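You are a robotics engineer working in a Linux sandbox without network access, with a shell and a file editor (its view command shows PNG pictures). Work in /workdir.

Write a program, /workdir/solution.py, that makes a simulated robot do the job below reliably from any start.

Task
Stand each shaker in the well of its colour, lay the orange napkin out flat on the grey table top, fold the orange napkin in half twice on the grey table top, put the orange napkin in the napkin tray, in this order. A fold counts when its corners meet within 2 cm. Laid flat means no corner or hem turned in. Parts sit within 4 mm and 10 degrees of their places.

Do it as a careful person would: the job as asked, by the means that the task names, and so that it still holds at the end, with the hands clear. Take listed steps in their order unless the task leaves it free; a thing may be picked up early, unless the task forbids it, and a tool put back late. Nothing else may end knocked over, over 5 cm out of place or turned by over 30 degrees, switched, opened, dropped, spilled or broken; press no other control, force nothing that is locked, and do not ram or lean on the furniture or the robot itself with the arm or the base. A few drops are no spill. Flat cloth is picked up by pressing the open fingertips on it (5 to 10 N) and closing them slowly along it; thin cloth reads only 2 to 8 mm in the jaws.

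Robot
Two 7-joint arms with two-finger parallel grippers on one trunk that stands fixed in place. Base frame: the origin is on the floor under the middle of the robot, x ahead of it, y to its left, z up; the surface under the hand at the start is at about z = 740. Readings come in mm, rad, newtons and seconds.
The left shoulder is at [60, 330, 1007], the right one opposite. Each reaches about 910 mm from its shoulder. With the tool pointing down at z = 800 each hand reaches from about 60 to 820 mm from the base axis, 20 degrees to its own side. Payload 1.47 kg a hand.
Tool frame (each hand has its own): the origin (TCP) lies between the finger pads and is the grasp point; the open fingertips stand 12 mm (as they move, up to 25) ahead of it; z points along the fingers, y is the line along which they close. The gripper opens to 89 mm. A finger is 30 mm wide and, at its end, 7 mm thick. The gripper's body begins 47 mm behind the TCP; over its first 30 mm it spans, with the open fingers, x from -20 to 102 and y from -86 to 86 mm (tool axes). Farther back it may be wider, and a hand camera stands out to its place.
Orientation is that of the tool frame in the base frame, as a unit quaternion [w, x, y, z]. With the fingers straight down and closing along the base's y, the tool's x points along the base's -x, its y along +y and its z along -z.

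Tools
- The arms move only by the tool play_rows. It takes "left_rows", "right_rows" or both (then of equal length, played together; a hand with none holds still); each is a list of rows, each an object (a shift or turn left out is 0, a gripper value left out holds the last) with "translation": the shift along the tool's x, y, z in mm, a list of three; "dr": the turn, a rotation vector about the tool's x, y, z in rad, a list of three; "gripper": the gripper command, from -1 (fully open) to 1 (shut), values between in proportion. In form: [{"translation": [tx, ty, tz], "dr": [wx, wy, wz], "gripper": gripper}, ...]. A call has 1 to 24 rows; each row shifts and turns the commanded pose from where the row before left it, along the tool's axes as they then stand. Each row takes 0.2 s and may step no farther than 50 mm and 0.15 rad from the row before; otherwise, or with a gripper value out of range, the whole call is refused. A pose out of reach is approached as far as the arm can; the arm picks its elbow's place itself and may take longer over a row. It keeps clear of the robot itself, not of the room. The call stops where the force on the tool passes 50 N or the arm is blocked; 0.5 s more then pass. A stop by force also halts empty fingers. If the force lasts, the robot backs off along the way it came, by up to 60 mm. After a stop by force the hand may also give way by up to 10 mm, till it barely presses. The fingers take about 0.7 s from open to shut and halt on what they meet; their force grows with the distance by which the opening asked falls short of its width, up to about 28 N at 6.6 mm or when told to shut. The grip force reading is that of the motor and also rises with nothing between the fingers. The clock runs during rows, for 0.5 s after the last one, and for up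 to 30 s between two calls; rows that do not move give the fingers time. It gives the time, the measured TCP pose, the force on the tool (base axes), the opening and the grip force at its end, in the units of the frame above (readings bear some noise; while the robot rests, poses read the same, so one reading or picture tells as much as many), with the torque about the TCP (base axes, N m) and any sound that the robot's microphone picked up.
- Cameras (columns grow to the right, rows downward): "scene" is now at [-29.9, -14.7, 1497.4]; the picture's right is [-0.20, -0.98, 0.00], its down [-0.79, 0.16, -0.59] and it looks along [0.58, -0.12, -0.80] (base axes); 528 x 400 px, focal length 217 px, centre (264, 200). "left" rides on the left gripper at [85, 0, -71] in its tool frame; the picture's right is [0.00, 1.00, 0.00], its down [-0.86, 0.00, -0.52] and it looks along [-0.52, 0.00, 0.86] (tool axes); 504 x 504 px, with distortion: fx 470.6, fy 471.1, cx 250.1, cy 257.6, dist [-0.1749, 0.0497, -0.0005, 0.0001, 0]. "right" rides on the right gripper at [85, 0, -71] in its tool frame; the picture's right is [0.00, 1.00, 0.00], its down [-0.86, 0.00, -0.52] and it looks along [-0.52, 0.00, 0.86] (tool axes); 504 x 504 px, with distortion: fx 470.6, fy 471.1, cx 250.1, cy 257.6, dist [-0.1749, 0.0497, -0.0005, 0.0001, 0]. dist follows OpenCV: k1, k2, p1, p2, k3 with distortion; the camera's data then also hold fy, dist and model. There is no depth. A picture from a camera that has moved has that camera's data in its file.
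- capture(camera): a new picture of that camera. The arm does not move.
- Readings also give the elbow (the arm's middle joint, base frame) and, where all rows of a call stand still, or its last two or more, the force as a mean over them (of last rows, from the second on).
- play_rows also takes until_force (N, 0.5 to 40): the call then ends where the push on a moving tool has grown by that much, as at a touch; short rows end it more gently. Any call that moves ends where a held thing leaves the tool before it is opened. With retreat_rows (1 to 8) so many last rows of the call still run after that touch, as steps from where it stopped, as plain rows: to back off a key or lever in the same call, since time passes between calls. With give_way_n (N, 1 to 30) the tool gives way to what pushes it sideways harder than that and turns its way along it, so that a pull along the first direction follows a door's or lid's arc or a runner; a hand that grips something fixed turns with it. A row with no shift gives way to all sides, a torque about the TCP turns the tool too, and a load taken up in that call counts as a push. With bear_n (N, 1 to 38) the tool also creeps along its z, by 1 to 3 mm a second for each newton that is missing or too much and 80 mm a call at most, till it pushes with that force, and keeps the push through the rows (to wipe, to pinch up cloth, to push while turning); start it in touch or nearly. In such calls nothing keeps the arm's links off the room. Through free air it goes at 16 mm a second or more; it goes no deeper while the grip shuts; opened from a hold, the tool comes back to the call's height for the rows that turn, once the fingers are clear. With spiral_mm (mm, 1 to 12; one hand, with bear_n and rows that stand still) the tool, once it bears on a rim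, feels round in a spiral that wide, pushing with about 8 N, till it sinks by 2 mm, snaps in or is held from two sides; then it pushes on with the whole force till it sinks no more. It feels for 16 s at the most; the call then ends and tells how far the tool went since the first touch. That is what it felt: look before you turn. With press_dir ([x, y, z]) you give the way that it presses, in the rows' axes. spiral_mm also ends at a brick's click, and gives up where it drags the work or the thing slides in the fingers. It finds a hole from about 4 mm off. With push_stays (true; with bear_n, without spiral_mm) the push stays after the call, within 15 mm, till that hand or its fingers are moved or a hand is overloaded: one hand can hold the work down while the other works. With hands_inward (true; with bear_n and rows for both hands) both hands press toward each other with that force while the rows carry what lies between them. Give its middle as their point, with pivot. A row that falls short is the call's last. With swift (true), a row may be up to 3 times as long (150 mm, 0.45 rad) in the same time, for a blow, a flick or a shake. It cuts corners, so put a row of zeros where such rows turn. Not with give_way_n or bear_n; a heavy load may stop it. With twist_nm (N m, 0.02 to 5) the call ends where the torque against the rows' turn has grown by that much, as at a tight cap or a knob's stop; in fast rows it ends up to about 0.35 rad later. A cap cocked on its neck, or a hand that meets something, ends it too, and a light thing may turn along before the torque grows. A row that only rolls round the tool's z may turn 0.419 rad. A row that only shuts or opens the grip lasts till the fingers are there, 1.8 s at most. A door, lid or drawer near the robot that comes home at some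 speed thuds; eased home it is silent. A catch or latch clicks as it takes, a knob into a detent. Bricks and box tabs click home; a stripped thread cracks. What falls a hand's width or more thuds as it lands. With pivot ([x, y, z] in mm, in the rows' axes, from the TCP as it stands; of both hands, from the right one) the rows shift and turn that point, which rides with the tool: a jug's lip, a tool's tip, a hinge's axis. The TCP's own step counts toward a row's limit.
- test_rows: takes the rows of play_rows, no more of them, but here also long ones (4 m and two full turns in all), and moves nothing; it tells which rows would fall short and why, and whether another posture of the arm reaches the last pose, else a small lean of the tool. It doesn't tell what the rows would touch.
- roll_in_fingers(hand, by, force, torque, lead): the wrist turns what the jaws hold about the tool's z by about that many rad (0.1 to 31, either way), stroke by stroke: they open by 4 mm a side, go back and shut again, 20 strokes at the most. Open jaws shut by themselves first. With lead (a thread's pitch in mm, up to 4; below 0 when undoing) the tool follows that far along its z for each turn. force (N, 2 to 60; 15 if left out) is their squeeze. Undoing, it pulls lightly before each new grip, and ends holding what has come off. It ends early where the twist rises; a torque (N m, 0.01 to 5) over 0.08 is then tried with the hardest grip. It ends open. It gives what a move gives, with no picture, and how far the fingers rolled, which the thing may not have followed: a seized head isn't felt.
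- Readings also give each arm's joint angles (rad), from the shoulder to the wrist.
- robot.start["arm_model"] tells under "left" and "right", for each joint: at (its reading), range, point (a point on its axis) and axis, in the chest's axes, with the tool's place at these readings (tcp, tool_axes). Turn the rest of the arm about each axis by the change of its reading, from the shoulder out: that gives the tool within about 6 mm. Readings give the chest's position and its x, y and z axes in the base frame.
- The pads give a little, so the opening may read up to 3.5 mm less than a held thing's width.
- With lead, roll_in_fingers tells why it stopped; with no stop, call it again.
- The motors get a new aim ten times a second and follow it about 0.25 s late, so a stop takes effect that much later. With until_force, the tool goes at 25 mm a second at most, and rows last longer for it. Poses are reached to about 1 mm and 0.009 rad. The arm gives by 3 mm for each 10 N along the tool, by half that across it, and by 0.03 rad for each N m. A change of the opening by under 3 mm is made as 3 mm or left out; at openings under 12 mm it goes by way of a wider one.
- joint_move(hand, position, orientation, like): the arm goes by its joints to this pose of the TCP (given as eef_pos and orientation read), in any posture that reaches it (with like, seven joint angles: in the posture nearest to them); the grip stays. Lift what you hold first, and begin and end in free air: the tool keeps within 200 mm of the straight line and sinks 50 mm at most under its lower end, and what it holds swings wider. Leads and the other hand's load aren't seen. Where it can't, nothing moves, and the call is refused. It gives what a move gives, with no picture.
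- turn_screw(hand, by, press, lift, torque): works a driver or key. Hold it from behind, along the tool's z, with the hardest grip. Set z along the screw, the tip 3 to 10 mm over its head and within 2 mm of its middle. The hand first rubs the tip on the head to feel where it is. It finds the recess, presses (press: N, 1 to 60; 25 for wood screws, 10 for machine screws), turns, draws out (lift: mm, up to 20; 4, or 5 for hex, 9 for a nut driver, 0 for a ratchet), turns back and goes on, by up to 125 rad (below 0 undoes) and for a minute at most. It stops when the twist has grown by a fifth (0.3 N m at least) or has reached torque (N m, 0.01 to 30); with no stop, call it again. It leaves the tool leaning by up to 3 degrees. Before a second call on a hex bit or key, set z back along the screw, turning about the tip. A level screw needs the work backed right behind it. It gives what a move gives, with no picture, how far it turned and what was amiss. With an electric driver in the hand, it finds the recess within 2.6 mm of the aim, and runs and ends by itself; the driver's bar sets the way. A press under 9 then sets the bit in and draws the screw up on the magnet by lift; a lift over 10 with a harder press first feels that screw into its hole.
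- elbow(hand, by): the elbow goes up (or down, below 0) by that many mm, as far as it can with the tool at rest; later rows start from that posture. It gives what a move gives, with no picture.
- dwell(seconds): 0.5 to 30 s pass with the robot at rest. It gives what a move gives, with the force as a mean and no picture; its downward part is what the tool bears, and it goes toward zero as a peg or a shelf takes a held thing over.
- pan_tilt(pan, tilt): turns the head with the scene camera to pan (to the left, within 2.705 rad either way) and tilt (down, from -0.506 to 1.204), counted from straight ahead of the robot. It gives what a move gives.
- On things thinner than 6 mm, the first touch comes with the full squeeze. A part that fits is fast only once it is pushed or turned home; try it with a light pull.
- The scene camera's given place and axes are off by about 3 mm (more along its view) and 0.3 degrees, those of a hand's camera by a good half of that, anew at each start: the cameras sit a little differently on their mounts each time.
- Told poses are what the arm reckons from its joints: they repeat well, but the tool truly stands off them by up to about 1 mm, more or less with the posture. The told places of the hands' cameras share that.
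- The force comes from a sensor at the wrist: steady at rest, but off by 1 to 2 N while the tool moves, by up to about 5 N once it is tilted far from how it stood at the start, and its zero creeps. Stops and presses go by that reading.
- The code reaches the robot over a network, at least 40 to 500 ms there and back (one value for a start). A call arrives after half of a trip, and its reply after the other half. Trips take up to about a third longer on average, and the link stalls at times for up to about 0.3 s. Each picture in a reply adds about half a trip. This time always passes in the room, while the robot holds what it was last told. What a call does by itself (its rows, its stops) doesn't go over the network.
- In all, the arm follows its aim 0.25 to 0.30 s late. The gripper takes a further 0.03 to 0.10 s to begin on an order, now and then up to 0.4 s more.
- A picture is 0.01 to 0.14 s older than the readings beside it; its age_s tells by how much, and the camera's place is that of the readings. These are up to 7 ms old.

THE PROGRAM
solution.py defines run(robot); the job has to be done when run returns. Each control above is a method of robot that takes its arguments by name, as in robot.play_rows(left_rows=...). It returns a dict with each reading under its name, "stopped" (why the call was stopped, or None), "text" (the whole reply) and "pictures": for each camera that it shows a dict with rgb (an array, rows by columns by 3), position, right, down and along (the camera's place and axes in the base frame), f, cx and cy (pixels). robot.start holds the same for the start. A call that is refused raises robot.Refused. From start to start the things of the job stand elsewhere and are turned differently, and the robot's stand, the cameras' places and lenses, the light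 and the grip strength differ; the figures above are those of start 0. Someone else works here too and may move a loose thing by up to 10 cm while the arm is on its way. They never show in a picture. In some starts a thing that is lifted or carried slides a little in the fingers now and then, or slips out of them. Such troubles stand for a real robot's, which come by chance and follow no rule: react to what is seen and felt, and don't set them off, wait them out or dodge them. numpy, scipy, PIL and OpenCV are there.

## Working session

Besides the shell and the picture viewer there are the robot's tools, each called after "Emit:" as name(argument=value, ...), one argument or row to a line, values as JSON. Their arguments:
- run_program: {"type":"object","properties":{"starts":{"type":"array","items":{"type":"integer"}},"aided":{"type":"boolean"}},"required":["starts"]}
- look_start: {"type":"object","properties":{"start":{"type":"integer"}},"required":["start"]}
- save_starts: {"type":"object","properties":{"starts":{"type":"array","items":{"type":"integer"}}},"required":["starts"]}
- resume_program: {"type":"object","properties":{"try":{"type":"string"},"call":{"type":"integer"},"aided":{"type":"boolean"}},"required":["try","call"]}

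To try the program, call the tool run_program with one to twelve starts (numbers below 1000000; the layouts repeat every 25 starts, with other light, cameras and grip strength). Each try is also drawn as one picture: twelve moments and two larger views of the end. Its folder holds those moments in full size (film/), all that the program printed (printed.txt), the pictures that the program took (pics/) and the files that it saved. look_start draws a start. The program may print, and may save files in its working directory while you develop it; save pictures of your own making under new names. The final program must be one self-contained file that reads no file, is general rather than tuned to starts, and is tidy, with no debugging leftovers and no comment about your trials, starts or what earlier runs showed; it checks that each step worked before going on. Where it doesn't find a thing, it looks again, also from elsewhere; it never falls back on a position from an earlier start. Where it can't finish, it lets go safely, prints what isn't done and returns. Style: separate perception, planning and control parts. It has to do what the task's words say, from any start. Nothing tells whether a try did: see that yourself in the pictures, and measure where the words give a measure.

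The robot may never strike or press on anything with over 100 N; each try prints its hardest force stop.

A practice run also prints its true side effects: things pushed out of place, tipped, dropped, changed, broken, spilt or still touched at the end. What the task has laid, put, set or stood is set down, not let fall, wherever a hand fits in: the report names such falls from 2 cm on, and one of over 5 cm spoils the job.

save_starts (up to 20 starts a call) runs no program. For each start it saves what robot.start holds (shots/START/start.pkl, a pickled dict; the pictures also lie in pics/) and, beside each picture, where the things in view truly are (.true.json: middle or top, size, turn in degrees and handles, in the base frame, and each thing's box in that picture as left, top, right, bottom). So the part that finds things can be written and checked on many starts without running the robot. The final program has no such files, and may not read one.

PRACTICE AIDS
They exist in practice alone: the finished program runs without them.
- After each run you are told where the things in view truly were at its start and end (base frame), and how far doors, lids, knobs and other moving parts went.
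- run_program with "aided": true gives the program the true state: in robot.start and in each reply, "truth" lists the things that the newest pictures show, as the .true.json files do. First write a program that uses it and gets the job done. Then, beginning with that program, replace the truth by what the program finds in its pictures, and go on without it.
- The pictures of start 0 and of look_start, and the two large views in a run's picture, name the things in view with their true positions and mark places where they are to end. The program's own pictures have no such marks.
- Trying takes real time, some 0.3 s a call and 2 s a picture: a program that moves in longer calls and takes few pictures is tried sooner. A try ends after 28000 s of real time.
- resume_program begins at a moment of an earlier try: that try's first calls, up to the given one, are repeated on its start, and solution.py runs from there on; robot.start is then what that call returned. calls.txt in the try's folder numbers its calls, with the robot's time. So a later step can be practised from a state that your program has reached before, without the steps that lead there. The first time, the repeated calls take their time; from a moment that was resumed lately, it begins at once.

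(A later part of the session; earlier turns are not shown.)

```bash
cd /workdir && cat src/b_percep.py src/c_napkin.py
```

```text
# ======================================================================================================
# Perception
# ======================================================================================================

SURVEY_GRID = Grid((130, -700), (1120, 560), 2.0)
HUE_BANDS = {"red": (-20, 10), "yellow": (40, 62), "green": (80, 150), "blue": (198, 240)}
PAINT = {"red": (0.62, 0.20, 0.17), "yellow": (0.76, 0.62, 0.20), "green": (0.27, 0.45, 0.23),
         "black": (0.20, 0.20, 0.20), "blue": (0.21, 0.36, 0.58), "wood": (0.62, 0.43, 0.25)}


class Picture:
    """A camera's picture with its geometry; a hand's own fingers are masked."""

    def __init__(self, data, tool=None, gap=FULL_GAP):
        self.rgb = np.asarray(data["rgb"], np.float32) / 255.0
        self.place = np.array(data["position"], float)
        self.axes = np.array([data["right"], data["down"], data["along"]], float)
        self.focal = np.array([data["f"], data.get("fy", data["f"])], float)
        self.centre = np.array([data["cx"], data["cy"]], float)
        self.lens = np.array(data.get("dist", np.zeros(5)), float)
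        self.clear = np.ones(self.rgb.shape[:2], np.uint8)
        if tool is not None:
            self._mask_fingers(*tool, gap)

    def _mask_fingers(self, position, frame, gap):
        for low, high in gripper_boxes(gap)[:6]:
            corners = np.array(np.meshgrid(*zip(low - 1.0, high + 1.0))).reshape(3, -1).T
            pixels = self.project(position + corners @ frame.T)
            cv2.fillConvexPoly(self.clear, cv2.convexHull(pixels.astype(np.int32)), 0)

    def project(self, points):
        local = (np.asarray(points, float) - self.place) @ self.axes.T
        x, y = np.moveaxis(np.clip(local[..., :2] / np.maximum(local[..., 2:], 1.0), -3, 3), -1, 0)
        k1, k2, p1, p2, k3 = self.lens
        r2 = x * x + y * y
        gain = 1 + r2 * (k1 + r2 * (k2 + r2 * k3))
        bent = np.stack([x * gain + 2 * p1 * x * y + p2 * (r2 + 2 * x * x),
                         y * gain + p1 * (r2 + 2 * y * y) + 2 * p2 * x * y], -1)
        return bent * self.focal + self.centre

    def sample(self, points):
        """The colours at an array of points (rows by columns by 3), and where they are in view."""
        pixels = self.project(points).astype(np.float32)
        colours = cv2.remap(self.rgb, pixels, None, cv2.INTER_LINEAR, borderMode=cv2.BORDER_REPLICATE)
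        return colours, cv2.remap(self.clear, pixels, None, cv2.INTER_NEAREST) > 0

    def top_view(self, grid, z):
        return self.sample(at_height(grid.xy, z))

    def slide(self, point, z):
        """The point at height z on the same line of sight."""
        ray = np.asarray(point) - self.place
        return self.place + ray * ((z - self.place[2]) / ray[..., 2:])

    def seen_from(self, origin, axes):
        """The same picture, with its geometry given in another frame; axes holds that frame's axes as rows."""
        other = copy.copy(self)
        other.place, other.axes = axes @ (self.place - origin), self.axes @ axes.T
        return other

    def table_tint(self):
        """The colour that the grey table shows in this picture, with brightness 1."""
        colours, seen = self.top_view(Grid((340, -380), (900, 340), 8.0), TABLE_Z)
        colours = colours[seen]
        _, saturation, value = hsv(colours)
        tint = np.median(colours[(saturation < 0.33) & (value > 0.2) & (value < 0.97)], axis=0)
        return tint / tint.mean()


def hsv(colours):
    """Hue (degrees, -60 to 300), saturation and value."""
    colours = np.asarray(colours, np.float32)
    converted = cv2.cvtColor(colours.reshape(-1, 1, 3), cv2.COLOR_RGB2HSV).reshape(colours.shape)
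    return (converted[..., 0] + 60) % 360 - 60, converted[..., 1], converted[..., 2]


def paint_mask(colours, name):
    hue, saturation, value = hsv(colours)
    low, high = HUE_BANDS[name]
    return (hue > low) & (hue < high) & (saturation > 0.3) & (value > 0.08)


def wood_mask(colours):
    hue, saturation, _ = hsv(colours)
    return (hue > 24) & (hue < 42) & (saturation > 0.25)


def orange_mask(colours):
    """Where a top view shows the napkin's colour; wood in its shadow is a few degrees of hue away, glare shifts it."""
    hue, saturation, value = hsv(colours)
    vivid = (hue > 6) & (saturation > 0.42) & (value > 0.06)
    body = ndimage.binary_erosion(vivid & (hue < 25), iterations=6)
    return vivid & (hue < np.where(value > 0.92, 32.0, np.median(hue[body]) + 3.6 if body.any() else 25.0))


def mosaic(pictures, grid, z):
    """A top view from several pictures; each cell comes from the camera most nearly above it."""
    colours = np.zeros(grid.shape + (3,), np.float32)
    best = np.full(grid.shape, np.inf)
    for picture in pictures:
        view, seen = picture.top_view(grid, z)
        slant = np.linalg.norm(grid.xy - picture.place[:2], axis=-1) / (picture.place[2] - z)
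        better = seen & (slant < best)
        colours[better], best[better] = view[better], slant[better]
    return colours, np.isfinite(best)


def peak_offset(score, row, column):
    """The offset of a peak from its cell, by a parabola along each axis."""
    if not (0 < row < score.shape[0] - 1 and 0 < column < score.shape[1] - 1):
        return np.zeros(2)
    before = np.array([score[row - 1, column], score[row, column - 1]])
    after = np.array([score[row + 1, column], score[row, column + 1]])
    return 0.5 * (after - before) / np.maximum(2 * score[row, column] - before - after, 1e-6)


# ---- shakers -----------------------------------------------------------------------------------------

def cap_holes(turn):
    return np.array([np.zeros(2)] + [CAP_HOLE_CIRCLE * heading(turn + k * math.pi / 3) for k in range(6)])


def find_caps(picture, grid, z, threshold=0.6):
    """Upright caps at about height z, known by their seven holes: a list of (score, centre, turn)."""
    colours, seen = picture.top_view(grid, z)
    blur = max(0.9, 1.1 * (picture.place[2] - z) / picture.focal[0])
    grey = np.log(colours.mean(-1) + 0.05)
    grey -= cv2.GaussianBlur(grey, (0, 0), 3.0 / grid.step)
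    half = int(round(9.8 / grid.step))
    patch = Grid.around((0, 0), half * grid.step, grid.step).xy
    turns = np.arange(8) * math.pi / 24
    scores = []
    for turn in turns:
        spots = np.exp(-((patch[:, :, None] - cap_holes(turn)) ** 2).sum(-1) / (2 * blur ** 2)).sum(-1)
        scores.append(np.pad(cv2.matchTemplate(grey, -spots.astype(np.float32), cv2.TM_CCOEFF_NORMED), half))
    score = np.max(scores, axis=0) * (ndimage.distance_transform_edt(seen) * grid.step > CAP_HOLE_CIRCLE + 1)
    peaks = (score > threshold) & (score == ndimage.maximum_filter(score, int(24 / grid.step)))
    return sorted(((float(score[r, c]), grid.place((r, c) + peak_offset(score, r, c)),
                    turns[np.argmax([s[r, c] for s in scores])]) for r, c in np.argwhere(peaks)),
                  key=lambda cap: -cap[0])


def measure_cap(picture, near, within):
    """A cap's centre in space from a close picture; its range follows from the size of the hole pattern."""
    caps = find_caps(picture, Grid.around(near, within + 12, 0.5), near[2], 0.45)
    if not caps:
        return None
    _, centre, turn = caps[0]
    holes = []
    for hole in centre + cap_holes(turn):
        for _ in range(3):
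            patch = Grid.around(hole, 2.6, 0.2)
            grey = picture.top_view(patch, near[2])[0].mean(-1)
            weight = np.maximum(0.75 * np.percentile(grey, 70) + 0.25 * grey.min() - grey, 0) + 1e-9
            hole = (patch.xy * weight[..., None]).sum((0, 1)) / weight.sum()
        holes.append(hole)
    centre = np.mean(holes, axis=0)
    size = np.linalg.norm(holes[1:] - centre, axis=1).mean() / CAP_HOLE_CIRCLE
    return picture.place + (at_height(centre, near[2]) - picture.place) / size


def body_colours(picture, cap, others):
    """The mean colour of the side that an upright shaker turns to the camera, and the weight of that view."""
    toward = picture.place - cap
    slant = norm(toward[:2]) / norm(toward)
    rim = np.array([cap[:2] + SHAKER_RADIUS * heading(azimuth(toward) + a) for a in np.linspace(-0.5, 0.5, 5)])
    points = np.array([at_height(rim, cap[2] - depth) for depth in np.linspace(21, 41, 6)])
    colours, seen = picture.sample(points)
    for other in others:
        for z in np.linspace(cap[2] - 41, other[2], 6):
            crossing = picture.slide(points, z)[..., :2]
            seen &= (np.linalg.norm(crossing - other[:2], axis=-1) > SHAKER_RADIUS + 3) | (points[..., 2] > z)
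    if seen.mean() < 0.3 or slant < 0.25:
        return np.ones(3), 0.0
    return np.median(colours[seen], axis=0), seen.mean() * slant ** 2


def colour_costs(colour):
    """How badly a shaker's colour fits each name of COLOURS."""
    hue, saturation, _ = (float(part[0]) for part in hsv([colour]))
    costs = []
    for name in COLOURS:
        if name == "black":
            costs.append(saturation - 0.2)
        else:
            off = math.radians(hue - float(hsv([PAINT[name]])[0][0]))
            costs.append(0.2 - saturation * (2 * math.exp(-(wrap(off) / 0.6) ** 2) - 1))
    return np.array(costs)


def name_shakers(pictures, caps, known):
    """Give the caps their colours' names; known tells where each colour has last stood."""
    costs = np.zeros((len(caps), len(COLOURS)))
    for index, cap in enumerate(caps):
        views = [body_colours(picture, cap, caps[:index] + caps[index + 1:]) for picture in pictures]
        costs[index] = sum(colour_costs(colour) * weight for colour, weight in views) / (sum(w for _, w in views) + 1e-3)
        costs[index] -= [name in known and norm(known[name][:2] - cap[:2]) < 12.0 for name in COLOURS]
    return {COLOURS[k]: caps[i] for i, k in zip(*linear_sum_assignment(costs)) if costs[i, k] < 0.5}


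def standing_caps(pictures, table, stand):
    """The caps of all upright shakers in these pictures, each from the view most nearly above it."""
    found = []
    for picture in pictures:
        for _, xy, _ in find_caps(picture, Grid.around(picture.place, 290, 0.8), TABLE_Z + SHAKER_HEIGHT, 0.65):
            cap = at_height(xy, TABLE_Z + SHAKER_HEIGHT)
            if stand.distance(cap) < 0:
                cap = picture.slide(cap, WELL_FLOOR + SHAKER_HEIGHT)
            if table.margin(cap) > 0:
                found.append((norm(cap[:2] - picture.place[:2]), cap))
    caps = []
    for _, cap in sorted(found, key=lambda entry: entry[0]):
        if all(norm(cap[:2] - other[:2]) > 25 for other in caps):
            caps.append(cap)
    return caps


def find_lying(pictures, colour, table, stand):
    """A shaker that lies on its side, known by its filling, or None. Which end is the cap is left open."""
    best_score, best = 0.5, None
    patch = Grid.around((0, 0), 45, 1.5).xy
    for picture in pictures:
        grid = Grid.around(picture.place, 300, 1.5)
        colours, seen = picture.top_view(grid, TABLE_Z + SHAKER_RADIUS)
        value = hsv(colours)[2]
        filling = value < 0.5 * np.median(value[seen]) if colour == "black" else paint_mask(colours, colour)
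        on_stand = picture.slide(at_height(grid.xy, TABLE_Z + SHAKER_RADIUS), STAND_TOP)[..., :2]
        filling &= seen & (np.linalg.norm(on_stand - well_of(stand, colour), axis=-1) > RING_RADIUS + 2)
        usable = ndimage.minimum_filter(seen, 45, mode="constant") & (table.margin(grid.xy) > 10)
        for yaw in np.radians(np.arange(0, 180, 4)):
            depth = Slab(np.zeros(2), yaw, FILLING_SIZE, 0.0).distance(patch)
            inside, around = depth < -1.0, (depth > 1.0) & (depth < 8.0)
            score = usable * cv2.filter2D(filling.astype(np.float32), -1, inside / inside.sum() - around / around.sum())
            if score.max() > best_score:
                best_score = score.max()
                centre = at_height(grid.place(np.unravel_index(score.argmax(), score.shape)), TABLE_Z + SHAKER_RADIUS)
                raised = picture.slide(centre, STAND_TOP + SHAKER_RADIUS)
                centre = raised if stand.distance(raised) < 0 else centre
                best = Slab(centre[:2], float(yaw), (SHAKER_HEIGHT + 10, 2 * SHAKER_RADIUS), centre[2] + SHAKER_RADIUS)
    return best


def lying_cap(picture, shaker):
    """The centre of the cap's face, if the picture shows one at the end to which this lying shaker points."""
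    axis = at_height(heading(shaker.yaw), 0.0)
    axes = np.array([UP, np.cross(axis, UP), axis])
    face = at_height(shaker.point(SHAKER_HEIGHT / 2), shaker.top - SHAKER_RADIUS)
    caps = find_caps(picture.seen_from(face, axes), Grid.around((0, 0), 28, 0.5), 0.0, 0.55)
    return picture.slide(face + caps[0][1] @ axes[:2], face[2])[:2] if caps else None


# ---- stand and tray ----------------------------------------------------------------------------------

def find_stand(pictures):
    """The stand, known by its row of coloured rings, or None."""
    grid = SURVEY_GRID
    colours, seen = mosaic(pictures, grid, STAND_TOP)
    radius = np.linalg.norm(Grid.around((0, 0), 26, grid.step).xy, axis=-1)
    ring = ((radius > WELL_RADIUS) & (radius < RING_RADIUS)).astype(np.float32)
    fits = {name: cv2.filter2D((paint_mask(colours, name) & seen).astype(np.float32), -1, ring / ring.sum())
            for name in HUE_BANDS}
    yaws = np.radians(np.arange(0, 360, 1.5))
    axes = np.stack([np.cos(yaws), np.sin(yaws)], -1)
    best_score, best = 1.3, None
    for anchor in ("yellow", "green", "blue"):
        fit = fits[anchor]
        for cell in np.argwhere((fit > 0.25) & (fit == ndimage.maximum_filter(fit, 9)))[:40]:
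            centres = grid.place(cell) - axes * (COLOURS.index(anchor) - 2) * WELL_PITCH
            each = np.array([grid.read(fits[name], centres + axes * (COLOURS.index(name) - 2) * WELL_PITCH)
                             for name in fits])
            score = np.sort(each, axis=0)[:-1].sum(0) + 0.5 * each.max(0)
            k = int(score.argmax())
            if score[k] > best_score:
                best_score, best = score[k], Slab(centres[k], float(yaws[k]), STAND_SIZE, STAND_TOP)
    return best


def measure_ring(picture, near, colour):
    """The centre of a well's ring from its outer edge, or None if too little of that is in view."""
    angles = np.linspace(0, 2 * math.pi, 90, endpoint=False)
    rays = np.stack([np.cos(angles), np.sin(angles)], -1)
    contrast = unit(np.subtract(PAINT["wood"], PAINT[colour]) - 0.5 * np.mean(np.subtract(PAINT["wood"], PAINT[colour])))
    centre = np.array(near[:2], float)
    for spread in (4.5, 2.5, 1.5):
        radii = RING_RADIUS + np.arange(-spread - 1, spread + 1.01, 0.25)
        colours, seen = picture.sample(at_height(centre + rays[:, None] * radii[:, None], STAND_TOP))
        slope = ndimage.gaussian_filter1d(colours @ contrast, 2.0, axis=1, order=1)[:, 4:-4]
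        edge, strength = radii[4:-4][slope.argmax(1)], slope.max(1)
        usable = seen.all(1) & (strength > 0.3 * np.percentile(strength, 80))
< truncated lines 290-302 >
... table and may hold the napkin; or None."""
    grid = SURVEY_GRID
    colours, seen = mosaic(pictures, grid, TRAY_RIM)
    wood = wood_mask(colours)
    for mask in (wood, wood | orange_mask(colours)):
        mask = ndimage.binary_opening(ndimage.binary_closing(mask) & seen & (table.margin(grid.xy) > 0), iterations=2)
        inner = cv2.distanceTransform(ndimage.binary_fill_holes(mask).astype(np.uint8), cv2.DIST_L2, 5) * grid.step
        labels, count = ndimage.label(inner > 0.3 * TRAY_SIZE[0])
        for label in range(1, count + 1):
            centre, size, degrees = cv2.minAreaRect(grid.xy[labels == label].astype(np.float32))
            tray = Slab(np.array(centre), wrap(math.radians(degrees), math.pi / 2), TRAY_SIZE, TRAY_RIM)
            rim = grid.read(wood, tray.centre + 0.94 * (tray.outline() - tray.centre))
            if max(abs(side - 0.4 * TRAY_SIZE[0]) for side in size) < 22 and rim.mean() > 0.4:
                return tray
    return None


# ---- table -------------------------------------------------------------------------------------------

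@dataclass
class Table:
    """The grey top, between its front edge and the wall."""
    inward: np.ndarray
    front: float

    def to_wall(self, xy):
        return self.front + TABLE_DEPTH - np.asarray(xy)[..., :2] @ self.inward

    def margin(self, xy):
        return np.minimum(self.to_wall(xy), TABLE_DEPTH - self.to_wall(xy))


def find_table(pictures):
    """The table by its front edge, the first long straight line toward the robot at which the grey ends; or None."""
    grid = SURVEY_GRID
    colours, seen = mosaic(pictures, grid, TABLE_Z)
    colours = cv2.GaussianBlur(colours, (0, 0), 0.8)
    _, saturation, value = hsv(colours)
    grey = seen & (saturation < 0.16) & (value > 0.5 * np.median(value[seen]))
    logs = np.log(colours + 0.02)
    change = np.roll(logs, 2, 0) - np.roll(logs, -2, 0)
    sharp = np.abs(change).max(-1) + 3 * np.ptp(change, axis=-1) > 0.2
    points = grid.xy[sharp & np.roll(grey, -5, 0) & np.roll(grey, -12, 0) & np.roll(seen, 3, 0)]
    bins = np.arange(140.0, 400.0, 2.0)
    lines = []
    for skew in np.radians(np.arange(-12, 12.1, 0.5)):
        votes = ndimage.uniform_filter1d(np.histogram(points @ heading(skew), bins)[0].astype(float), 3)
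        lines += [(votes[k], bins[k] + 1, skew) for k in np.flatnonzero(votes > 30)]
    if not lines:
        return None
    farthest = max(offset for votes, offset, _ in lines if votes > 0.6 * max(lines)[0])
    _, offset, skew = max(line for line in lines if line[1] > farthest - 10)
    return Table(heading(skew), offset)


# ---- napkin ------------------------------------------------------------------------------------------

@dataclass
class Corner:
    """A tip of the napkin's outline, so many mm along that outline."""
    tip: np.ndarray
    outward: np.ndarray
    along: int
    sharpness: float = 0.0      # 1 where two straight hems meet squarely; a fold is rounded
    bared: float = 30.0         # how far both hems run straight from the tip
    doubt: float = 2.0          # minus the logarithm of the chance that it is one of the cloth's own corners


def fit_line(points):
    """A point and the direction of the straight line through these points, strays being left out."""
    weight = np.ones(len(points))
    for scale in (8.0, 4.0, 2.0, 2.0):
        middle = np.average(points, axis=0, weights=weight)
        way = np.linalg.svd((points - middle) * np.sqrt(weight)[:, None], full_matrices=False)[2][0]
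        weight = 1 / (1 + ((points - middle) @ left_of(way) / scale) ** 2)
    return middle, way


def crossing_of(first, second):
    (a, u), (b, v) = first, second
    return a + u * np.linalg.lstsq(np.column_stack([u, -v]), b - a, rcond=None)[0][0]


class Napkin:
    """The napkin as one picture shows it from above."""

    def __init__(self, picture, grid, z):
        self.grid, self.z, self.eye = grid, z, picture.place
        self.colours, seen = picture.top_view(grid, z)
        mask = ndimage.binary_closing(orange_mask(self.colours) & seen, iterations=1)
        labels, count = ndimage.label(ndimage.binary_opening(mask, iterations=int(5 / grid.step)))
        sizes = np.bincount(labels.ravel())[1:] * grid.step ** 2
        if count == 0 or sizes.max() < 600:
            raise Trouble("the napkin is not in view")
        body = labels == 1 + sizes.argmax()
        self.mask = ndimage.binary_fill_holes(ndimage.binary_dilation(body, iterations=int(12 / grid.step), mask=mask))
        self.spread = self.mask.sum() * (grid.step / NAPKIN_SIDE) ** 2      # the share of it that shows
        self.centre = grid.xy[self.mask].mean(0)
        self.in_view = ndimage.minimum_filter(seen, int(12 / grid.step), mode="constant")
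        self.cut_off = bool((self.mask & ~self.in_view).any())
        self.outline = self._outline()
        self.corners = self._corners()
        self.quad = self._quad()

    def _outline(self):
        """The outline, anticlockwise, with a point every mm."""
        contours, _ = cv2.findContours(self.mask.astype(np.uint8), cv2.RETR_EXTERNAL, cv2.CHAIN_APPROX_NONE)
        points = self.grid.place(max(contours, key=len)[:, 0, ::-1])
        points = ndimage.gaussian_filter1d(points, 1.0, axis=0, mode="wrap")
        if cv2.contourArea(points.astype(np.float32), oriented=True) < 0:
            points = points[::-1]
        lengths = np.concatenate([[0], np.cumsum(np.linalg.norm(np.diff(points, axis=0), axis=1))])
        return np.column_stack([np.interp(np.arange(0, lengths[-1]), lengths, points[:, k]) for k in range(2)])

    def _openings(self, reach):
        """The angle of the outline at each point, measured to the points so far before and after it."""
        before, after = (np.roll(self.outline, shift, 0) - self.outline for shift in (reach, -reach))
        return (np.arctan2(before[:, 1], before[:, 0]) - np.arctan2(after[:, 1], after[:, 0])) % (2 * math.pi)

    def _tips(self, reach, spacing):
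        opening = self._openings(reach)
        tips = np.flatnonzero((opening == ndimage.minimum_filter1d(opening, spacing, mode="wrap")) & (opening < math.radians(132)))
        return [int(index) for index in tips if self.grid.read(self.in_view, self.outline[index], order=0)]

    def _sharp_corner(self, index):
        """The corner in which two straight stretches of the outline meet here, or None."""
        points = np.roll(self.outline, -index, 0)
        legs = [points[sign * np.arange(4, 19)] for sign in (-1, 1)]
        lines = [(middle, way * np.sign(way @ (middle - points[0]))) for middle, way in map(fit_line, legs)]
        angle = math.acos(np.clip(lines[0][1] @ lines[1][1], -1, 1))
        if not math.radians(40) < angle < math.radians(135):
            return None
        tip = crossing_of(*lines)
        bluntness = max(norm(tip - points[0]) * math.tan(angle / 2) - 1.5, 0)
        bend = max(np.abs((leg - middle) @ left_of(way)).max() for leg, (middle, way) in zip(legs, lines))
        sharpness = math.exp(-((angle - math.pi / 2) / 0.45) ** 2 - (bluntness / 1.8) ** 2 - max(bend - 0.4, 0) ** 2)
        strays = [np.abs((points[sign * np.arange(4, 60)] - middle) @ left_of(way)) for sign, (middle, way) in zip((-1, 1), lines)]
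        bared = 4.0 + np.argmax(np.append(np.maximum(*strays) > 5.0, True))
        return Corner(tip, -unit(lines[0][1] + lines[1][1]), index, sharpness, bared) if sharpness > 0.25 else None

    def blunt_corner(self, index):
        """Any point of the outline, taken as a corner."""
        points = np.roll(self.outline, -index, 0)
        return Corner(points[0], -left_of(unit(points[45] - points[-45])), index)

    def _corners(self):
        """Sharp and blunt tips; the cloth's own corners tend to be sharp, pointed and far from its middle."""
        corners = list(filter(None, map(self._sharp_corner, self._tips(12, 21))))
        corners += [self.blunt_corner(index) for index in self._tips(45, 61)
                    if all(norm(self.outline[index] - corner.tip) > 22.0 for corner in corners)]
        opening = self._openings(45)
        for corner in corners:
            odds = 2.0 + 2.4 * corner.sharpness ** 3 + max(norm(corner.tip - self.centre) - 120.0, 0.0) / 53.0 - 1.4 * opening[corner.along]
            corner.doubt = math.log1p(math.exp(-odds))
        return corners

    def hem_between(self, first, second):
        """The outline from one corner on to another."""
        return np.roll(self.outline, -first.along, 0)[:(second.along - first.along) % len(self.outline)]

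    def _quad(self):
        """The four straight lines that follow the outline best, away from its corners; side 0 faces the robot."""
        box = cv2.boxPoints(cv2.minAreaRect(self.outline.astype(np.float32))).astype(float)
        box = Quad(box[np.argsort([azimuth(corner - box.mean(0)) for corner in box])])
        offsets = self.outline - box.corners[:, None]
        depths = np.array([offset @ left_of(unit(side)) for offset, side in zip(offsets, box.sides)])
        lines = []
        for k, side in enumerate(box.sides):
            share = offsets[k] @ side / (side @ side)
            points = self.outline[(depths.argmin(0) == k) & (np.abs(share - 0.5) < 0.42)]
            lines.append(fit_line(points) if len(points) > 20 else (box.corners[k], unit(side)))
        return Quad(np.array([crossing_of(lines[k - 1], lines[k]) for k in range(4)])).facing(heading(math.pi))

    def corner_gaps(self):
        """How far the cloth stays short of each corner of its quad."""
        return np.linalg.norm(self.outline - self.quad.corners[:, None], axis=-1).min(1)

    def dents(self):
        """How far the hems stray from the quad in the quarter round each corner, the corner itself left out."""
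        depths = np.min([(self.outline - corner) @ left_of(unit(side)) for corner, side in zip(self.quad.corners, self.quad.sides)], axis=0)
        distances = np.linalg.norm(self.outline - self.quad.corners[:, None], axis=-1)
        return np.array([np.abs(depths[(distances.argmin(0) == k) & (distances[k] > 30.0)]).max(initial=0.0) for k in range(4)])

    def rumpling(self):
        """The area, in square mm, over which shading shows ridges or edges inside the outline."""
        grey = np.log(self.colours[..., 0] + 0.02)
        weight = ndimage.binary_erosion(self.mask, iterations=2).astype(np.float32)
        fine, coarse = (cv2.GaussianBlur(grey * weight, (0, 0), sigma / self.grid.step)
                        / (cv2.GaussianBlur(weight, (0, 0), sigma / self.grid.step) + 1e-6) for sigma in (1.0, 5.0))
        inside = ndimage.binary_erosion(self.mask, iterations=int(7 / self.grid.step))
        return float((inside & (np.abs(fine - coarse) > 0.05)).sum() * self.grid.step ** 2)

    def is_unmoved(self, picture):
        """Whether a later picture, which may show only a part of it, agrees with this one."""
        colours, seen = picture.top_view(self.grid, self.z)
        seen &= np.linalg.norm(self.grid.xy - picture.place[:2], axis=-1) < 220.0
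        orange = ndimage.binary_closing(orange_mask(colours), iterations=2)
        differs = ndimage.binary_opening((orange != self.mask) & seen & self.in_view, iterations=int(5 / self.grid.step))
        return differs.sum() * self.grid.step ** 2 < 500.0


def corner_flaws(views, quad):
    """How far each corner of a quad is turned in and how high it stands, by its shift between two slanted views."""
    diagonals = np.array([quad.diagonal(k) for k in range(4)])
    gaps, slants = [], []
    for view in views:
        corners = view.quad.facing(-left_of(quad.sides[0])).corners
        gaps.append((corners * diagonals).sum(1) - (view.outline @ diagonals.T).max(0))
        slants.append(((corners - view.eye[:2]) * diagonals).sum(1) / (view.eye[2] - TABLE_Z))
    heights = np.maximum((gaps[1] - gaps[0]) / (slants[0] - slants[1]), 0.0)
    return np.mean(gaps + heights * slants, axis=0), heights


def hem_crossing(picture, quad, k, z):
    """Where the two hems at a corner of a quad would meet, as a close picture shows them."""
    close = Napkin(picture, Grid.around(quad.corners[k], 130, 1.0), z)
    offsets = close.outline[close.grid.read(close.in_view, close.outline, order=0) > 0] - quad.corners[k]
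    lines = []
    for way in (unit(quad.sides[k]), -unit(quad.sides[k - 1])):
        along, across = offsets @ way, offsets @ left_of(way)
        hem = (along > 40.0) & (along < 115.0) & (np.abs(across) < 28.0)
        if hem.sum() < 20:
            raise Trouble("the napkin has been moved")
        lines.append((quad.corners[k] + np.median(across[hem]) * left_of(way), way))
    return crossing_of(*lines)


def corner_shift(picture, quad, numbers, z):
    """How far these corners of a quad have moved, as a close picture shows them; zero if it shows none."""
    close = Napkin(picture, Grid.around(quad.corners[numbers].mean(0), 120, 0.8), z)
    shifts = [corner.tip - quad.corners[k] for corner in close.corners for k in numbers
              if corner.sharpness and norm(corner.tip - quad.corners[k]) < 35 and corner.outward @ quad.diagonal(k) > 0.85]
    return np.mean(shifts, axis=0) if shifts else np.zeros(2)


def find_napkin(pictures):
    """The middle of the largest orange patch on the table, or None."""
    colours, seen = mosaic(pictures, SURVEY_GRID, TABLE_Z + 10)
    labels, count = ndimage.label(ndimage.binary_opening(orange_mask(colours) & seen, iterations=6))
    if count == 0:
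        return None
    return SURVEY_GRID.xy[labels == 1 + np.bincount(labels.ravel())[1:].argmax()].mean(0)


def without_camera_error(quads, yaws):
    """A quad from two views at different yaws: the error of the camera's mount turns with the yaw and drops out."""
    first, second = quads[0], quads[1].facing(-left_of(quads[0].sides[0]))
    seen = [quad.centre @ [1, 1j] for quad in (first, second)]
    turns = np.exp(1j * np.array(yaws))
    centre = (seen[0] * turns[1] - seen[1] * turns[0]) / (turns[1] - turns[0])
    return Quad((first.corners - first.centre + second.corners - second.centre) / 2 + [centre.real, centre.imag])


def bare_table(pictures, table, slabs, before):
    """For each cell of the survey grid, how far it lies inside the bare table top; under the napkin it is as before."""
    grid = SURVEY_GRID
    colours, seen = mosaic(pictures, grid, TABLE_Z)
    colours = cv2.GaussianBlur(colours, (0, 0), 1.0)
    _, saturation, value = hsv(colours)
    grey = (saturation < 0.2) & (value > 0.35 * np.median(value[seen]))
    cloth = ndimage.binary_fill_holes(ndimage.binary_opening(orange_mask(colours), iterations=3))
    taken = ndimage.binary_opening(np.where(ndimage.binary_dilation(cloth, iterations=8), before < 0, seen & ~grey))
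    taken |= ndimage.binary_opening(~seen, iterations=12) | (table.margin(grid.xy) < 0)
    for slab in slabs:
        taken |= slab.distance(grid.xy) < 2.0
    return (ndimage.distance_transform_edt(~taken) - ndimage.distance_transform_edt(taken)) * grid.step
```

```bash
cd /workdir && cat src/f_control.py; sed -n '/def plan_tray_move/,/^def plan_draw/p' src_bak8/e_clothplan.py; grep TRAY_WAY src_bak8/e_clothplan.py | head -1; sed -n '/def plan_work_area/,/^def tray_diag/p' src/e_clothplan.py
```

```text
# ======================================================================================================
# Control
# ======================================================================================================

EASY_POSTURE = [0.0, 0.0, 0.0, 1.8, 0.0, 1.3, 0.0]      # elbow up, wrist in the middle of its range
REST = {"left": camera_pose((400, 400, 1230)), "right": camera_pose((400, -400, 1230))}
TRAVEL_Z = TABLE_Z + 130.0                              # above this the fingers pass over everything


@dataclass
class Step:
    """A waypoint of one hand; what is None stays as it is. It takes at least so many rows."""
    position: np.ndarray = None
    frame: np.ndarray = None
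    gap: float = None
    rows: int = 1


class Arms:
    """The robot's hands and cameras, moved in terms of base-frame poses."""

    def __init__(self, robot):
        self.robot = robot
        self.readings = dict(robot.start)
        self.tints = {}

    def _take(self, reply):
        self.readings.update(reply)
        return reply

    def pose(self, hand):
        w, x, y, z = self.readings[hand + "_orientation"]
        return np.array(self.readings[hand + "_eef_pos"], float), Rotation.from_quat([x, y, z, w]).as_matrix()

    def position(self, hand):
        return self.pose(hand)[0]

    def gap(self, hand):
        return self.readings[hand + "_finger_gap"]

    def force(self, hand):
        return np.array(self.readings[hand + "_contact_force"], float)

    def look(self, camera):
        """A new picture, with the camera's colour cast taken out."""
        data = self._take(self.robot.capture(camera=camera))["pictures"][camera]
        picture = Picture(data, self.pose(camera), self.gap(camera)) if camera in HANDS else Picture(data)
        if camera not in self.tints:
            self.tints[camera] = picture.table_tint().astype(np.float32)
        picture.rgb /= self.tints[camera]
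        return picture

    def _rows(self, ways, pace):
        """Rows for each hand's list of steps; the hands reach their n-th steps together."""
        poses = {hand: self.pose(hand) for hand in ways}
        rows = {hand: [] for hand in ways}
        for steps in zip_longest(*ways.values(), fillvalue=Step()):
            legs, count = {}, 1
            for hand, step in zip(ways, steps):
                position, frame = poses[hand]
                shift = np.zeros(3) if step.position is None else step.position - position
                turn = np.zeros(3) if step.frame is None else turn_vector(frame.T @ step.frame)
                legs[hand] = (frame, shift, turn, step.gap)
                poses[hand] = (position + shift, frame @ turn_matrix(turn))
                count = max(count, step.rows, math.ceil(norm(shift) / pace), math.ceil(norm(turn) / 0.14))
            for hand, (frame, shift, turn, gap) in legs.items():
                for k in range(count):
                    row = {"translation": ((frame @ turn_matrix(turn * k / count)).T @ shift / count).tolist(),
                           "dr": (turn / count).tolist()}
                    if gap is not None:
                        row["gripper"] = float(np.clip(1 - 2 * gap / FULL_GAP, -1, 1))
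                    rows[hand].append(row)
        return rows

    def move(self, ways, pace=48.0, **options):
        """Play {hand: [Step, ...]} at up to pace mm a row. Returns why it was stopped, or None."""
        rows = self._rows(ways, pace)
        for first in range(0, len(next(iter(rows.values()))), 24):
            batch = {hand + "_rows": rows[hand][first:first + 24] for hand in rows}
            stopped = self._take(self.robot.play_rows(**batch, **options))["stopped"]
            if stopped:
                return stopped
        return None

    def is_at(self, hand, position, frame, within=5.0):
        now, axes = self.pose(hand)
        return norm(now - position) < within and norm(turn_vector(axes.T @ frame)) < 0.06

    def can_reach(self, hand, position, frame):
        """Whether the arm gets there from its present posture."""
        now, axes = self.pose(hand)
        row = {"translation": (axes.T @ (position - now)).tolist(), "dr": turn_vector(axes.T @ frame).tolist()}
        return "fall short" not in self.robot.test_rows(**{hand + "_rows": [row]})["text"]

    def swing(self, hand, position, frame):
        """Go by the joints into an easy posture; for free air only."""
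        x, y, z, w = Rotation.from_matrix(frame).as_quat()
        try:
            self._take(self.robot.joint_move(hand=hand, position=[float(v) for v in position],
                                             orientation=[float(v) for v in (w, x, y, z)], like=EASY_POSTURE))
        except self.robot.Refused as refusal:
            raise Trouble(f"the {hand} arm cannot get there: {refusal}") from refusal

    def travel(self, goals, gap=None, descent=0.0):
        """Take empty hands to {hand: (position, frame)} over the things on the table, able to descend so far from there."""
        ways = {}
        for hand, (position, frame) in goals.items():
            now = self.position(hand)
            ways[hand] = [Step(at_height(now, max(now[2], TRAVEL_Z))),
                          Step(at_height(position, max(position[2], TRAVEL_Z)), frame, gap), Step(position)]
        self.move(ways)
        for hand, (position, frame) in goals.items():
            if not self.is_at(hand, position, frame) or descent and not self.can_reach(hand, position - descent * UP, frame):
                now = self.position(hand)
                self.move({hand: [Step(at_height(now, max(now[2], TRAVEL_Z + 60)))]})
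                self.swing(hand, at_height(position, max(position[2], TRAVEL_Z + 60)), frame)
                self.move({hand: [Step(position, frame, gap)]})
                if not self.is_at(hand, position, frame):
                    raise Trouble(f"the {hand} hand fell short of {np.round(position)}")

    def rest(self, *hands):
        away = {hand: REST[hand] for hand in hands or HANDS if not self.is_at(hand, *REST[hand])}
        if away:
            self.travel(away, FULL_GAP)

    def settle(self, hand, position, frame):
        """Come to rest at a pose, as exactly as the arm allows."""
        for _ in range(3):
            self.move({hand: [Step(position, frame), Step(rows=2)]}, pace=25.0)
            if norm(self.position(hand) - position) < 0.35:
                break

    def feel_down(self, hand, z, force):
        """Go down to this height, or till the hand meets something. Returns whether it did."""
        return bool(self.move({hand: [Step(at_height(self.position(hand), z))]}, pace=4.0, until_force=force))

    def set_gap(self, gap, *hands):
        self.move({hand: [Step(gap=gap)] for hand in hands})

    def down_in_tool(self, hand):
        return (self.pose(hand)[1].T @ -UP).tolist()

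    def fingertips(self, hand):
        position, frame = self.pose(hand)
        return position + tip_length(self.gap(hand)) * frame[:, 2]

    def yaw(self, hand):
        return azimuth(self.pose(hand)[1][:, 0])

    def make_way(self, hand, xy):
        """Rest this hand well to its side of a place where the other is going to work."""
        position, frame = REST[hand]
        goal = np.array([position[0], SIDES[hand] * max(abs(position[1]), SIDES[hand] * xy[1] + 280.0), position[2]])
        if not self.is_at(hand, goal, frame):
            self.travel({hand: (goal, frame)}, FULL_GAP)

    def hover(self, strokes):
        """Bring the fingers over their strokes, where their cameras see the cloth below."""
        self.travel({hand: (at_height(stroke.start, TRAVEL_Z), stroke.frame) for hand, stroke in strokes.items()},
                    max(stroke.gaps[0] for stroke in strokes.values()), TRAVEL_Z - TABLE_Z - 20.0)

    def touch_down(self, strokes, floor=0.0):
        """Lower the fingertips onto the cloth where their strokes start."""
        poses = {hand: fingertip_pose(stroke.start, floor + 12.0, stroke.frame) for hand, stroke in strokes.items()}
        self.move({hand: [Step(position + 16 * UP, frame, strokes[hand].gaps[0]), Step(position, rows=2)]
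                   for hand, (position, frame) in poses.items()})
        for hand, pose in poses.items():
            if not self.is_at(hand, *pose):
                raise Trouble(f"the {hand} hand does not get down to the cloth")
            self.feel_down(hand, TABLE_Z + 10.0, 3.0)

    def rub(self, strokes, force):
        """Run the strokes slowly, with the fingertips pressed down by this force."""
        count = math.ceil(max(max(abs(s.gaps[1] - s.gaps[0]), norm(s.end - s.start)) for s in strokes.values()) / 6.5)
        ways = {hand: [Step(rows=4)] for hand in strokes}
        for (hand, stroke), share in product(strokes.items(), np.linspace(0, 1, count + 1)[1:]):
            gap = np.interp(share, (0, 1), stroke.gaps)
            # Opening fingers draw back, so the hand follows them down. A row that only works the grip
            # would last till the fingers stand still, hence the slight rise.
            rise = 0.02 * count * share - max(tip_length(stroke.gaps[0]) - tip_length(gap), 0.0)
            ways[hand].append(Step(self.position(hand) + at_height(share * (stroke.end - stroke.start), rise), gap=gap))
        self.move({hand: way + [Step(rows=4)] for hand, way in ways.items()}, bear_n=force, press_dir=self.down_in_tool(next(iter(strokes))))

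    def holds(self, hand, width):
        return abs(self.gap(hand) - width) < 5.0

    def is_gripping(self, hand):
        return self.gap(hand) > 20.0 and self.readings[hand + "_grasp_force"] > 8.0

    def holds_cloth(self, hand, least=0.3):
        return least < self.gap(hand) < 16.0

    def carry_cloth(self, waypoints, pace):
        """Take the cloth through a list of {hand: (position, frame)}; the hands must arrive with it."""
        stopped = self.move({hand: [Step(*waypoint[hand]) for waypoint in waypoints] for hand in waypoints[0]}, pace)
        for hand, pose in waypoints[-1].items():
            if not self.holds_cloth(hand):
                raise Trouble(f"the napkin has slipped from the {hand} hand")
        for hand, pose in waypoints[-1].items():
            if not self.is_at(hand, *pose, within=14.0):
                raise Trouble(f"the {hand} hand has fallen short with the napkin: {stopped}")

    def lift(self, height, *hands):
        self.move({hand: [Step(self.position(hand) + height * UP)] for hand in hands}, pace=15.0)


def plan_tray_move(world, napkin):
    """The hand, its pinch on the closed corner, and its ways from there before the tray and over the rim; or None.

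    All layers hang together at that corner alone, so it leads, along the tray's diagonal.
    """
    tray, quad = world.tray, napkin.quad
    outward = max(map(quad.diagonal, range(4)), key=lambda way: way @ world.closed)
    reach = ((napkin.outline - quad.centre) @ outward).max()
    ahead = heading(azimuth(outward) + wrap(tray.yaw + math.pi / 4 - azimuth(outward), math.pi / 2))
    middles, left = [quad.centre], (tray.centre - quad.centre) @ ahead
    if tray.distance(quad.centre) > 0:
        def room(run):
            way = np.vstack([np.linspace(end, tray.centre - run * ahead, 8) for end in (quad.centre, tray.centre - TRAY_WAY[0][0] * ahead)])
            return min(SURVEY_GRID.read(world.bare, way).min(), 100.0) + run / 100
        left = max(np.arange(TRAY_WAY[0][0], max(left, TRAY_WAY[0][0]) + 1, 10.0), key=room)
        middles.append(tray.centre - left * ahead)
    for hand in sorted(HANDS, key=lambda hand: -SIDES[hand] * (quad.centre + tray.centre)[1]):
        yaw = closing_yaw(outward, outward_yaw(hand, tray.centre))
        depth = CORNER_DEPTHS[min(world.misses, len(CORNER_DEPTHS) - 1)]
        pinch = edge_pinch(quad.centre + reach * outward, outward, yaw, (-SWEEP_LEAD, depth), 4)
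        if pinch_cost(world, hand, pinch.start, pinch.yaw) < math.inf:
            frame, lead = tool_frame(closing_yaw(ahead, pinch.yaw)), (norm(pinch.end - quad.centre) + 6.0) * ahead
            before_tray = [fingertip_pose(pinch.end, 16.0, tool_frame(pinch.yaw))]
            before_tray += [reaching_pose(hand, middle + lead, 16.0, frame) for middle in middles[1:]]
            over_rim = [reaching_pose(hand, tray.centre - before * ahead + lead, height, frame)
                        for before, height in TRAY_WAY if before < max(left, 1.0)]
            return hand, pinch, (before_tray, over_rim)
    return None


def plan_draw(world, napkin):
TRAY_WAY = ((255, 20), (235, 42), (110, 45), (50, 32), (10, 16), (0, 12))   # distance before the end, fingertips' height
def plan_work_area(world):
    """The bare place within easy reach of both hands on which the napkin is spread."""
    centres = Grid((330, -300), (600, 300), 8.0).xy.reshape(-1, 2)
    patch = Grid.around((0, 0), NAPKIN_SIDE / 2, NAPKIN_SIDE / 14).xy.reshape(-1, 2)
    options = []
    for yaw in np.radians(np.arange(-30, 31, 10)):
        points = centres[:, None] + patch @ np.array([heading(yaw), left_of(heading(yaw))])
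        room = SURVEY_GRID.read(world.bare, points).min(-1)
        landing = points + 50.0 * heading(yaw)      # the hem first meets the table this far beyond
        elbow_room = np.min([world.stand.distance(landing), world.tray.distance(landing) + 10.0, world.tray.distance(points) - 10.0], (0, 2))
        costs = np.linalg.norm(centres - (410, 0), axis=1) / 12 + 20 * abs(yaw) - np.minimum(room, 36.0) - np.minimum(elbow_room, 45.0) / 3
        options += [(cost, Slab(centre, float(yaw), (NAPKIN_SIDE, NAPKIN_SIDE), TABLE_Z)) for cost, centre in zip(costs[room > -15.0], centres[room > -15.0])]
    if not options:
        raise Trouble("there is no room on the table to spread the napkin")
    options = sorted(options, key=lambda option: option[0])[:40]
    return min(options, key=lambda option: option[0] + sum(min(corner_pinch(world, square_of(option[1]), k)[0], 12.0) for k in range(4)))[1]


def tray_diagonal(tray, direction):
```

```bash
cd /workdir && for r in 065 066 067 068 069; do echo $r; cat runs/${r}_*/log.txt | sed 's/array//g; s/, */,/g; s/  */ /g' | cut -c1-230 | grep -v "c.png" | head -24; done
```

```text
065
 382.5 n0382.png area 0.250 len [139.4 137.3 133.4 133.4] gaps [4.1 5.2 0.6 0.5] dents [3.9 1.5 1.1 3.6] rum 658 mid [441.5 -52.5] [([375,-121],0.79),([513,-118],0.98),([510,16],1.0)]
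 382.5 TRUTH [[377,15,744],[382,21,744],[383,6,761],[376,10,743]] 0.26 761.0 sides [8,23,20,5] diag 20 13
 391.0 rub ('r',(12.0,37.0),([405.5,-9.3,768.2]),36.8,([-0.2,-0.5,5.6]))
 391.0 stroked gap 36.8
 391.0 TRUTH stroked [[377,15,744],[380,21,743],[382,17,746],[376,11,741]] 0.27 758.0 sides [7,5,10,5] diag 6 11
 394.1 rub ('r',(37.0,12.0),([404.7,-20.3,769. ]),10.9,([-0.6,1.2,6.2]))
 394.1 pinched gap 10.9
 394.1 TRUTH pinched [[376,12,743],[378,13,743],[382,-18,743],[377,8,741]] 0.26 757.0 sides [2,31,27,5] diag 31 5
 397.3 rub ('r',(12.0,37.0),([405.6,-9. ,768.5]),36.8,([-0.2,-0.3,5.7]))
 397.3 opened gap 36.8
 397.3 TRUTH opened [[377,13,744],[378,14,744],[378,8,746],[376,8,741]] 0.26 758.0 sides [1,6,5,6] diag 5 7
 398.6 lifted gap 36.8
 398.6 TRUTH lifted [[376,13,742],[377,14,743],[377,9,747],[375,8,742]] 0.26 757.0 sides [2,6,5,5] diag 6 6
 401.1 n0401.png area 0.251 len [135.8 138.5 138.2 131.4] gaps [3.6 3.9 1.6 2.5] dents [1.5 1.7 0.7 1. ] rum 67 mid [440.8 -52.5] [([374,-121],0.95),([512,-120],0.95),([507,15],0.91),([374,11],0.78)]
 401.1 TRUTH [[376,13,742],[377,14,743],[377,9,747],[375,8,742]] 0.26 757.0 sides [2,6,5,5] diag 6 6
 411.3 rub ('r',(33.0,0.0),([ 493.2,-103.9,767.2]),1.9,([ 0.8,-0.3,7.7]))
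 413.0 carry ('r',([-1.5,-0.5,-4.7]),1.9)
 413.0 at [ 487.7 -102.4 751.2] gap 1.9
 413.0 TRUTH at [ 487.7 -102.4 751.2] [[373,14,743],[375,14,743],[374,7,745],[372,10,742]] 0.26 757.0 sides [2,7,5,4] diag 7 5
 414.9 carry ('r',([-0.5,0.2,-0.9]),1.9)
 414.9 at [ 428.6 -174.9 755. ] gap 1.9
 414.9 TRUTH at [ 428.6 -174.9 755. ] [[401,-10,743],[403,-11,744],[399,-17,744],[398,-13,742]] 0.26 763.0 sides [2,7,5,4] diag 7 6
 417.9 carry ('r',([ 0.4,-0.1,-0.3]),1.9)
 417.9 at [ 549.7 -295.4 759.6] gap 1.9
066
 382.5 n0382.png area 0.251 len [139.4 137.3 133.4 133.5] gaps [4.1 5.3 0.6 0.5] dents [4.7 1.3 1. 3.6] rum 680 mid [441.4 -52.6] [([375,-121],0.41),([512,-118],0.11),([510,16],0.11)]
 382.5 TRUTH [[377,15,744],[382,21,744],[383,6,761],[376,10,743]] 0.26 761.0 sides [8,23,20,5] diag 20 13
 382.5 > press_hem call 2 []
 391.2 rub ('r',(12.0,37.0),([405.9,-9.5,768.2]),37.1,([-0.4,-0.2,6.5]))
 394.2 rub ('r',(37.0,12.0),([405.4,-20.3,769. ]),11.2,([-0.9,1. ,6.8]))
 397.2 rub ('r',(12.0,37.0),([405.6,-8.7,768.2]),37.6,([-0.6,-0.8,5.8]))
 401.9 = find_tray Slab(centre=([ 676.,-424.]),yaw=0.0,size=(196.0,196.0),top=764.0)
 405.9 n0405.png area 0.253 len [141. 138.2 135.3 131.3] gaps [2.7 5.3 1. 1.1] dents [1.3 1.8 1.2 0.9] rum 80 mid [440.7 -55.4] [([374,-124],0.33),([512,-123],0.19),([508,12],0.12)]
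 405.9 TRUTH [[377,12,742],[380,17,743],[376,5,745],[376,7,741]] 0.27 757.0 sides [6,13,4,5] diag 8 11
 405.9 > put_in_tray call 14 []
 415.4 rub ('r',(33.0,0.0),([ 492.4,-106.9,767.5]),2.4,([ 0.2,-0.7,8.2]))
 425.0 carry ('r',([-1.9,0.8,-2.9]),2.4)
 431.2 = find_tray None
 438.7 = find_tray None
 446.9 = find_tray None
 446.9 = survey ['stand','tray']
 453.7 n0453.png area 0.250 len [144.6 128.2 134.2 138.3] gaps [6.4 2.9 4.4 5.1] dents [1.3 1. 2.4 1.8] rum 664 mid [ 687.4 -412.5] [([613,-472],0.14),([738,-486],0.65),([766,-361],0.18)]
 453.7 TRUTH [[636,-335,755],[646,-333,751],[643,-344,754],[632,-340,759]] 0.26 767.0 sides [11,12,13,8] diag 11 18
 453.7 DONE
067
 382.5 n0382.png area 0.251 len [139.5 137.3 133.6 133.9] gaps [4.2 5.2 0.8 0.1] dents [3.9 1.4 1.2 3.6] rum 661 mid [441.6 -52.7] [([375,-121],0.4),([513,-119],0.11),([510,16],0.11)]
 382.5 TRUTH [[377,15,744],[382,21,744],[383,6,761],[376,10,743]] 0.26 761.0 sides [8,23,20,5] diag 20 13
 382.5 > press_hem call 2 []
 391.5 rub ('r',(12.0,37.0),([405.9,-8.9,768.2]),36.8,([ 0. ,-0.6,5.7]))
 394.5 rub ('r',(37.0,12.0),([405.7,-20. ,768.8]),9.6,([0.3,1.6,5.9]))
 397.5 rub ('r',(12.0,37.0),([405.7,-8.6,768.2]),36.8,([ 0.2,-0.7,5.6]))
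 402.1 = find_tray Slab(centre=([ 675.8,-423.2]),yaw=-0.02940329580529255,size=(196.0,196.0),top=764.0)
 406.2 n0406.png area 0.250 len [138.1 137.4 135.3 132.3] gaps [2.6 4.8 0.6 2.1] dents [1.1 1.5 1.3 0.8] rum 29 mid [442.2 -47.3] [([378,-119],0.6),([516,-111],0.11),([506,23],0.16),([375,19],0.32)]
 406.2 TRUTH [[376,17,741],[379,22,742],[378,11,743],[376,12,741]] 0.26 758.0 sides [6,11,3,5] diag 7 10
 406.2 > put_in_tray call 14 []
 416.0 rub ('r',(42.0,0.0),([488.2,-88.7,767.1]),3.5,([-0.7,0.6,10.3]))
 426.0 carry ('r',([-3.9,-1.3,-2.8]),3.5)
 432.7 = find_tray Slab(centre=([ 675.,-424.]),yaw=0.0,size=(196.0,196.0),top=764.0)
 435.0 n0435.png area 0.239 len [127.3 136.2 139.3 131.8] gaps [ 7.9 12.7 6. 4.8] dents [4.7 5.1 2.6 1.9] rum 678 mid [ 646.7 -451.4] [([737,-465],0.25),([662,-358],0.15)]
 435.0 TRUTH [[573,-441,786],[572,-435,788],[575,-441,787],[575,-447,784]] 0.24 791.0 sides [6,7,7,7] diag 2 13
 435.0 > put_in_tray call 27 []
 445.5 rub ('r',(42.0,0.0),([ 704.7,-462.7,772.7]),6.4,([1.5,0.2,8.9]))
 447.5 carry ('r',([-1.4,1.2,-4. ]),3.2)
 453.8 = find_tray Slab(centre=([ 669.4,-421.4]),yaw=-0.041642518385024196,size=(196.0,196.0),top=764.0)
 455.4 n0455.png area 0.245 len [134.7 136.2 134.2 138.6] gaps [13.3 11.3 4.1 2.7] dents [1.6 2.2 1.4 0.9] rum 308 mid [ 653.9 -441.9] [([741,-468],0.34),([683,-349],0.11)]
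 455.4 TRUTH [[581,-417,769],[580,-411,770],[582,-417,770],[580,-424,767]] 0.25 786.0 sides [6,6,8,7] diag 1 13
 455.4 DONE
068
 382.5 n0382.png area 0.251 len [139.5 137.3 133.6 133.9] gaps [4.2 5.2 0.8 0.1] dents [3.9 1.4 1.2 3.6] rum 661 mid [441.6 -52.7] [([375,-121],0.4),([513,-119],0.11),([510,16],0.11)]
 382.5 TRUTH [[377,15,744],[382,21,744],[383,6,761],[376,10,743]] 0.26 761.0 sides [8,23,20,5] diag 20 13
 392.2 rub ('r',(42.0,0.0),([485.6,-95. ,767. ]),3.2,([-0.8,-0.2,9.3]))
 400.0 carry ('r',([-1.2,-1.8,-4.9]),3.2)
 403.9 at [ 582.9 -325.1 778.1] gap 88.8
 403.9 TRUTH at [ 582.9 -325.1 778.1] [[434,-304,744],[436,-297,744],[443,-307,758],[435,-308,743]] 0.23 795.0 sides [7,19,17,4] diag 17 11
 405.5 carry ('r',([ 0.4,-0.1,-0.7]),3.2)
 405.5 at [ 624.3 -365.8 783.4] gap 88.8
 405.5 TRUTH at [ 624.3 -365.8 783.4] [[474,-342,743],[476,-336,743],[482,-343,757],[476,-346,742]] 0.23 800.0 sides [6,17,16,5] diag 16 10
 407.2 carry ('r',([-0. ,0.8,0.1]),3.2)
 407.2 at [ 673.1 -417. 776.8] gap 88.8
 407.2 TRUTH at [ 673.1 -417. 776.8] [[526,-382,741],[527,-375,742],[529,-380,751],[527,-386,740]] 0.24 793.0 sides [7,10,13,4] diag 11 11
 408.9 carry ('r',([ 0.7,-0.6,0.2]),3.2)
 408.9 at [ 723.3 -471.1 752.1] gap 88.8
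 408.9 TRUTH at [ 723.3 -471.1 752.1] [[583,-429,775],[583,-421,775],[589,-425,776],[583,-433,773]] 0.23 785.0 sides [8,7,10,4] diag 7 12
 408.9 TRAY [([679.0,-423.0,752.0],-92.0)]
069
 382.5 n0382.png area 0.251 len [139.4 137.3 133.4 133.5] gaps [4.1 5.3 0.6 0.5] dents [4.7 1.3 1. 3.6] rum 680 mid [441.4 -52.6] [([375,-121],0.41),([512,-118],0.11),([510,16],0.11)]
 382.5 TRUTH [[377,15,744],[382,21,744],[383,6,761],[376,10,743]] 0.26 761.0 sides [8,23,20,5] diag 20 13
 392.2 rub ('r',(42.0,0.0),([486.8,-95.4,767. ]),5.1,([-0.1,-1.3,9.8]))
 400.3 carry ('r',([-1.5,0.4,-3.8]),5.1)
 403.9 at [ 582.6 -323.5 808.3] gap 88.8
 403.9 TRUTH at [ 582.6 -323.5 808.3] [[454,-307,744],[456,-301,744],[462,-310,758],[456,-312,743]] 0.2 824.0 sides [6,18,16,5] diag 16 11
 405.8 carry ('r',([ 0.9,0.5,-0. ]),5.1)
 405.8 at [ 624.9 -365.2 813.5] gap 88.8
 405.8 TRUTH at [ 624.9 -365.2 813.5] [[491,-342,742],[491,-336,742],[497,-343,754],[493,-347,741]] 0.21 829.0 sides [6,15,14,5] diag 13 11
 407.7 carry ('r',([-0.2,0.1,0.1]),5.1)
 407.7 at [ 673.1 -417.9 804.1] gap 88.8
 407.7 TRUTH at [ 673.1 -417.9 804.1] [[534,-376,741],[535,-371,742],[536,-376,749],[536,-381,741]] 0.23 820.0 sides [5,9,9,5] diag 8 10
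 410.6 carry ('r',([-0.3,-0.4,0.5]),5.1)
 410.6 at [ 722.4 -470.9 752.3] gap 88.8
 410.6 TRUTH at [ 722.4 -470.9 752.3] [[588,-403,766],[588,-397,766],[595,-402,768],[588,-409,764]] 0.24 778.0 sides [6,9,11,6] diag 7 12
 410.6 TRAY [([679.0,-423.0,752.0],-92.0)]
```

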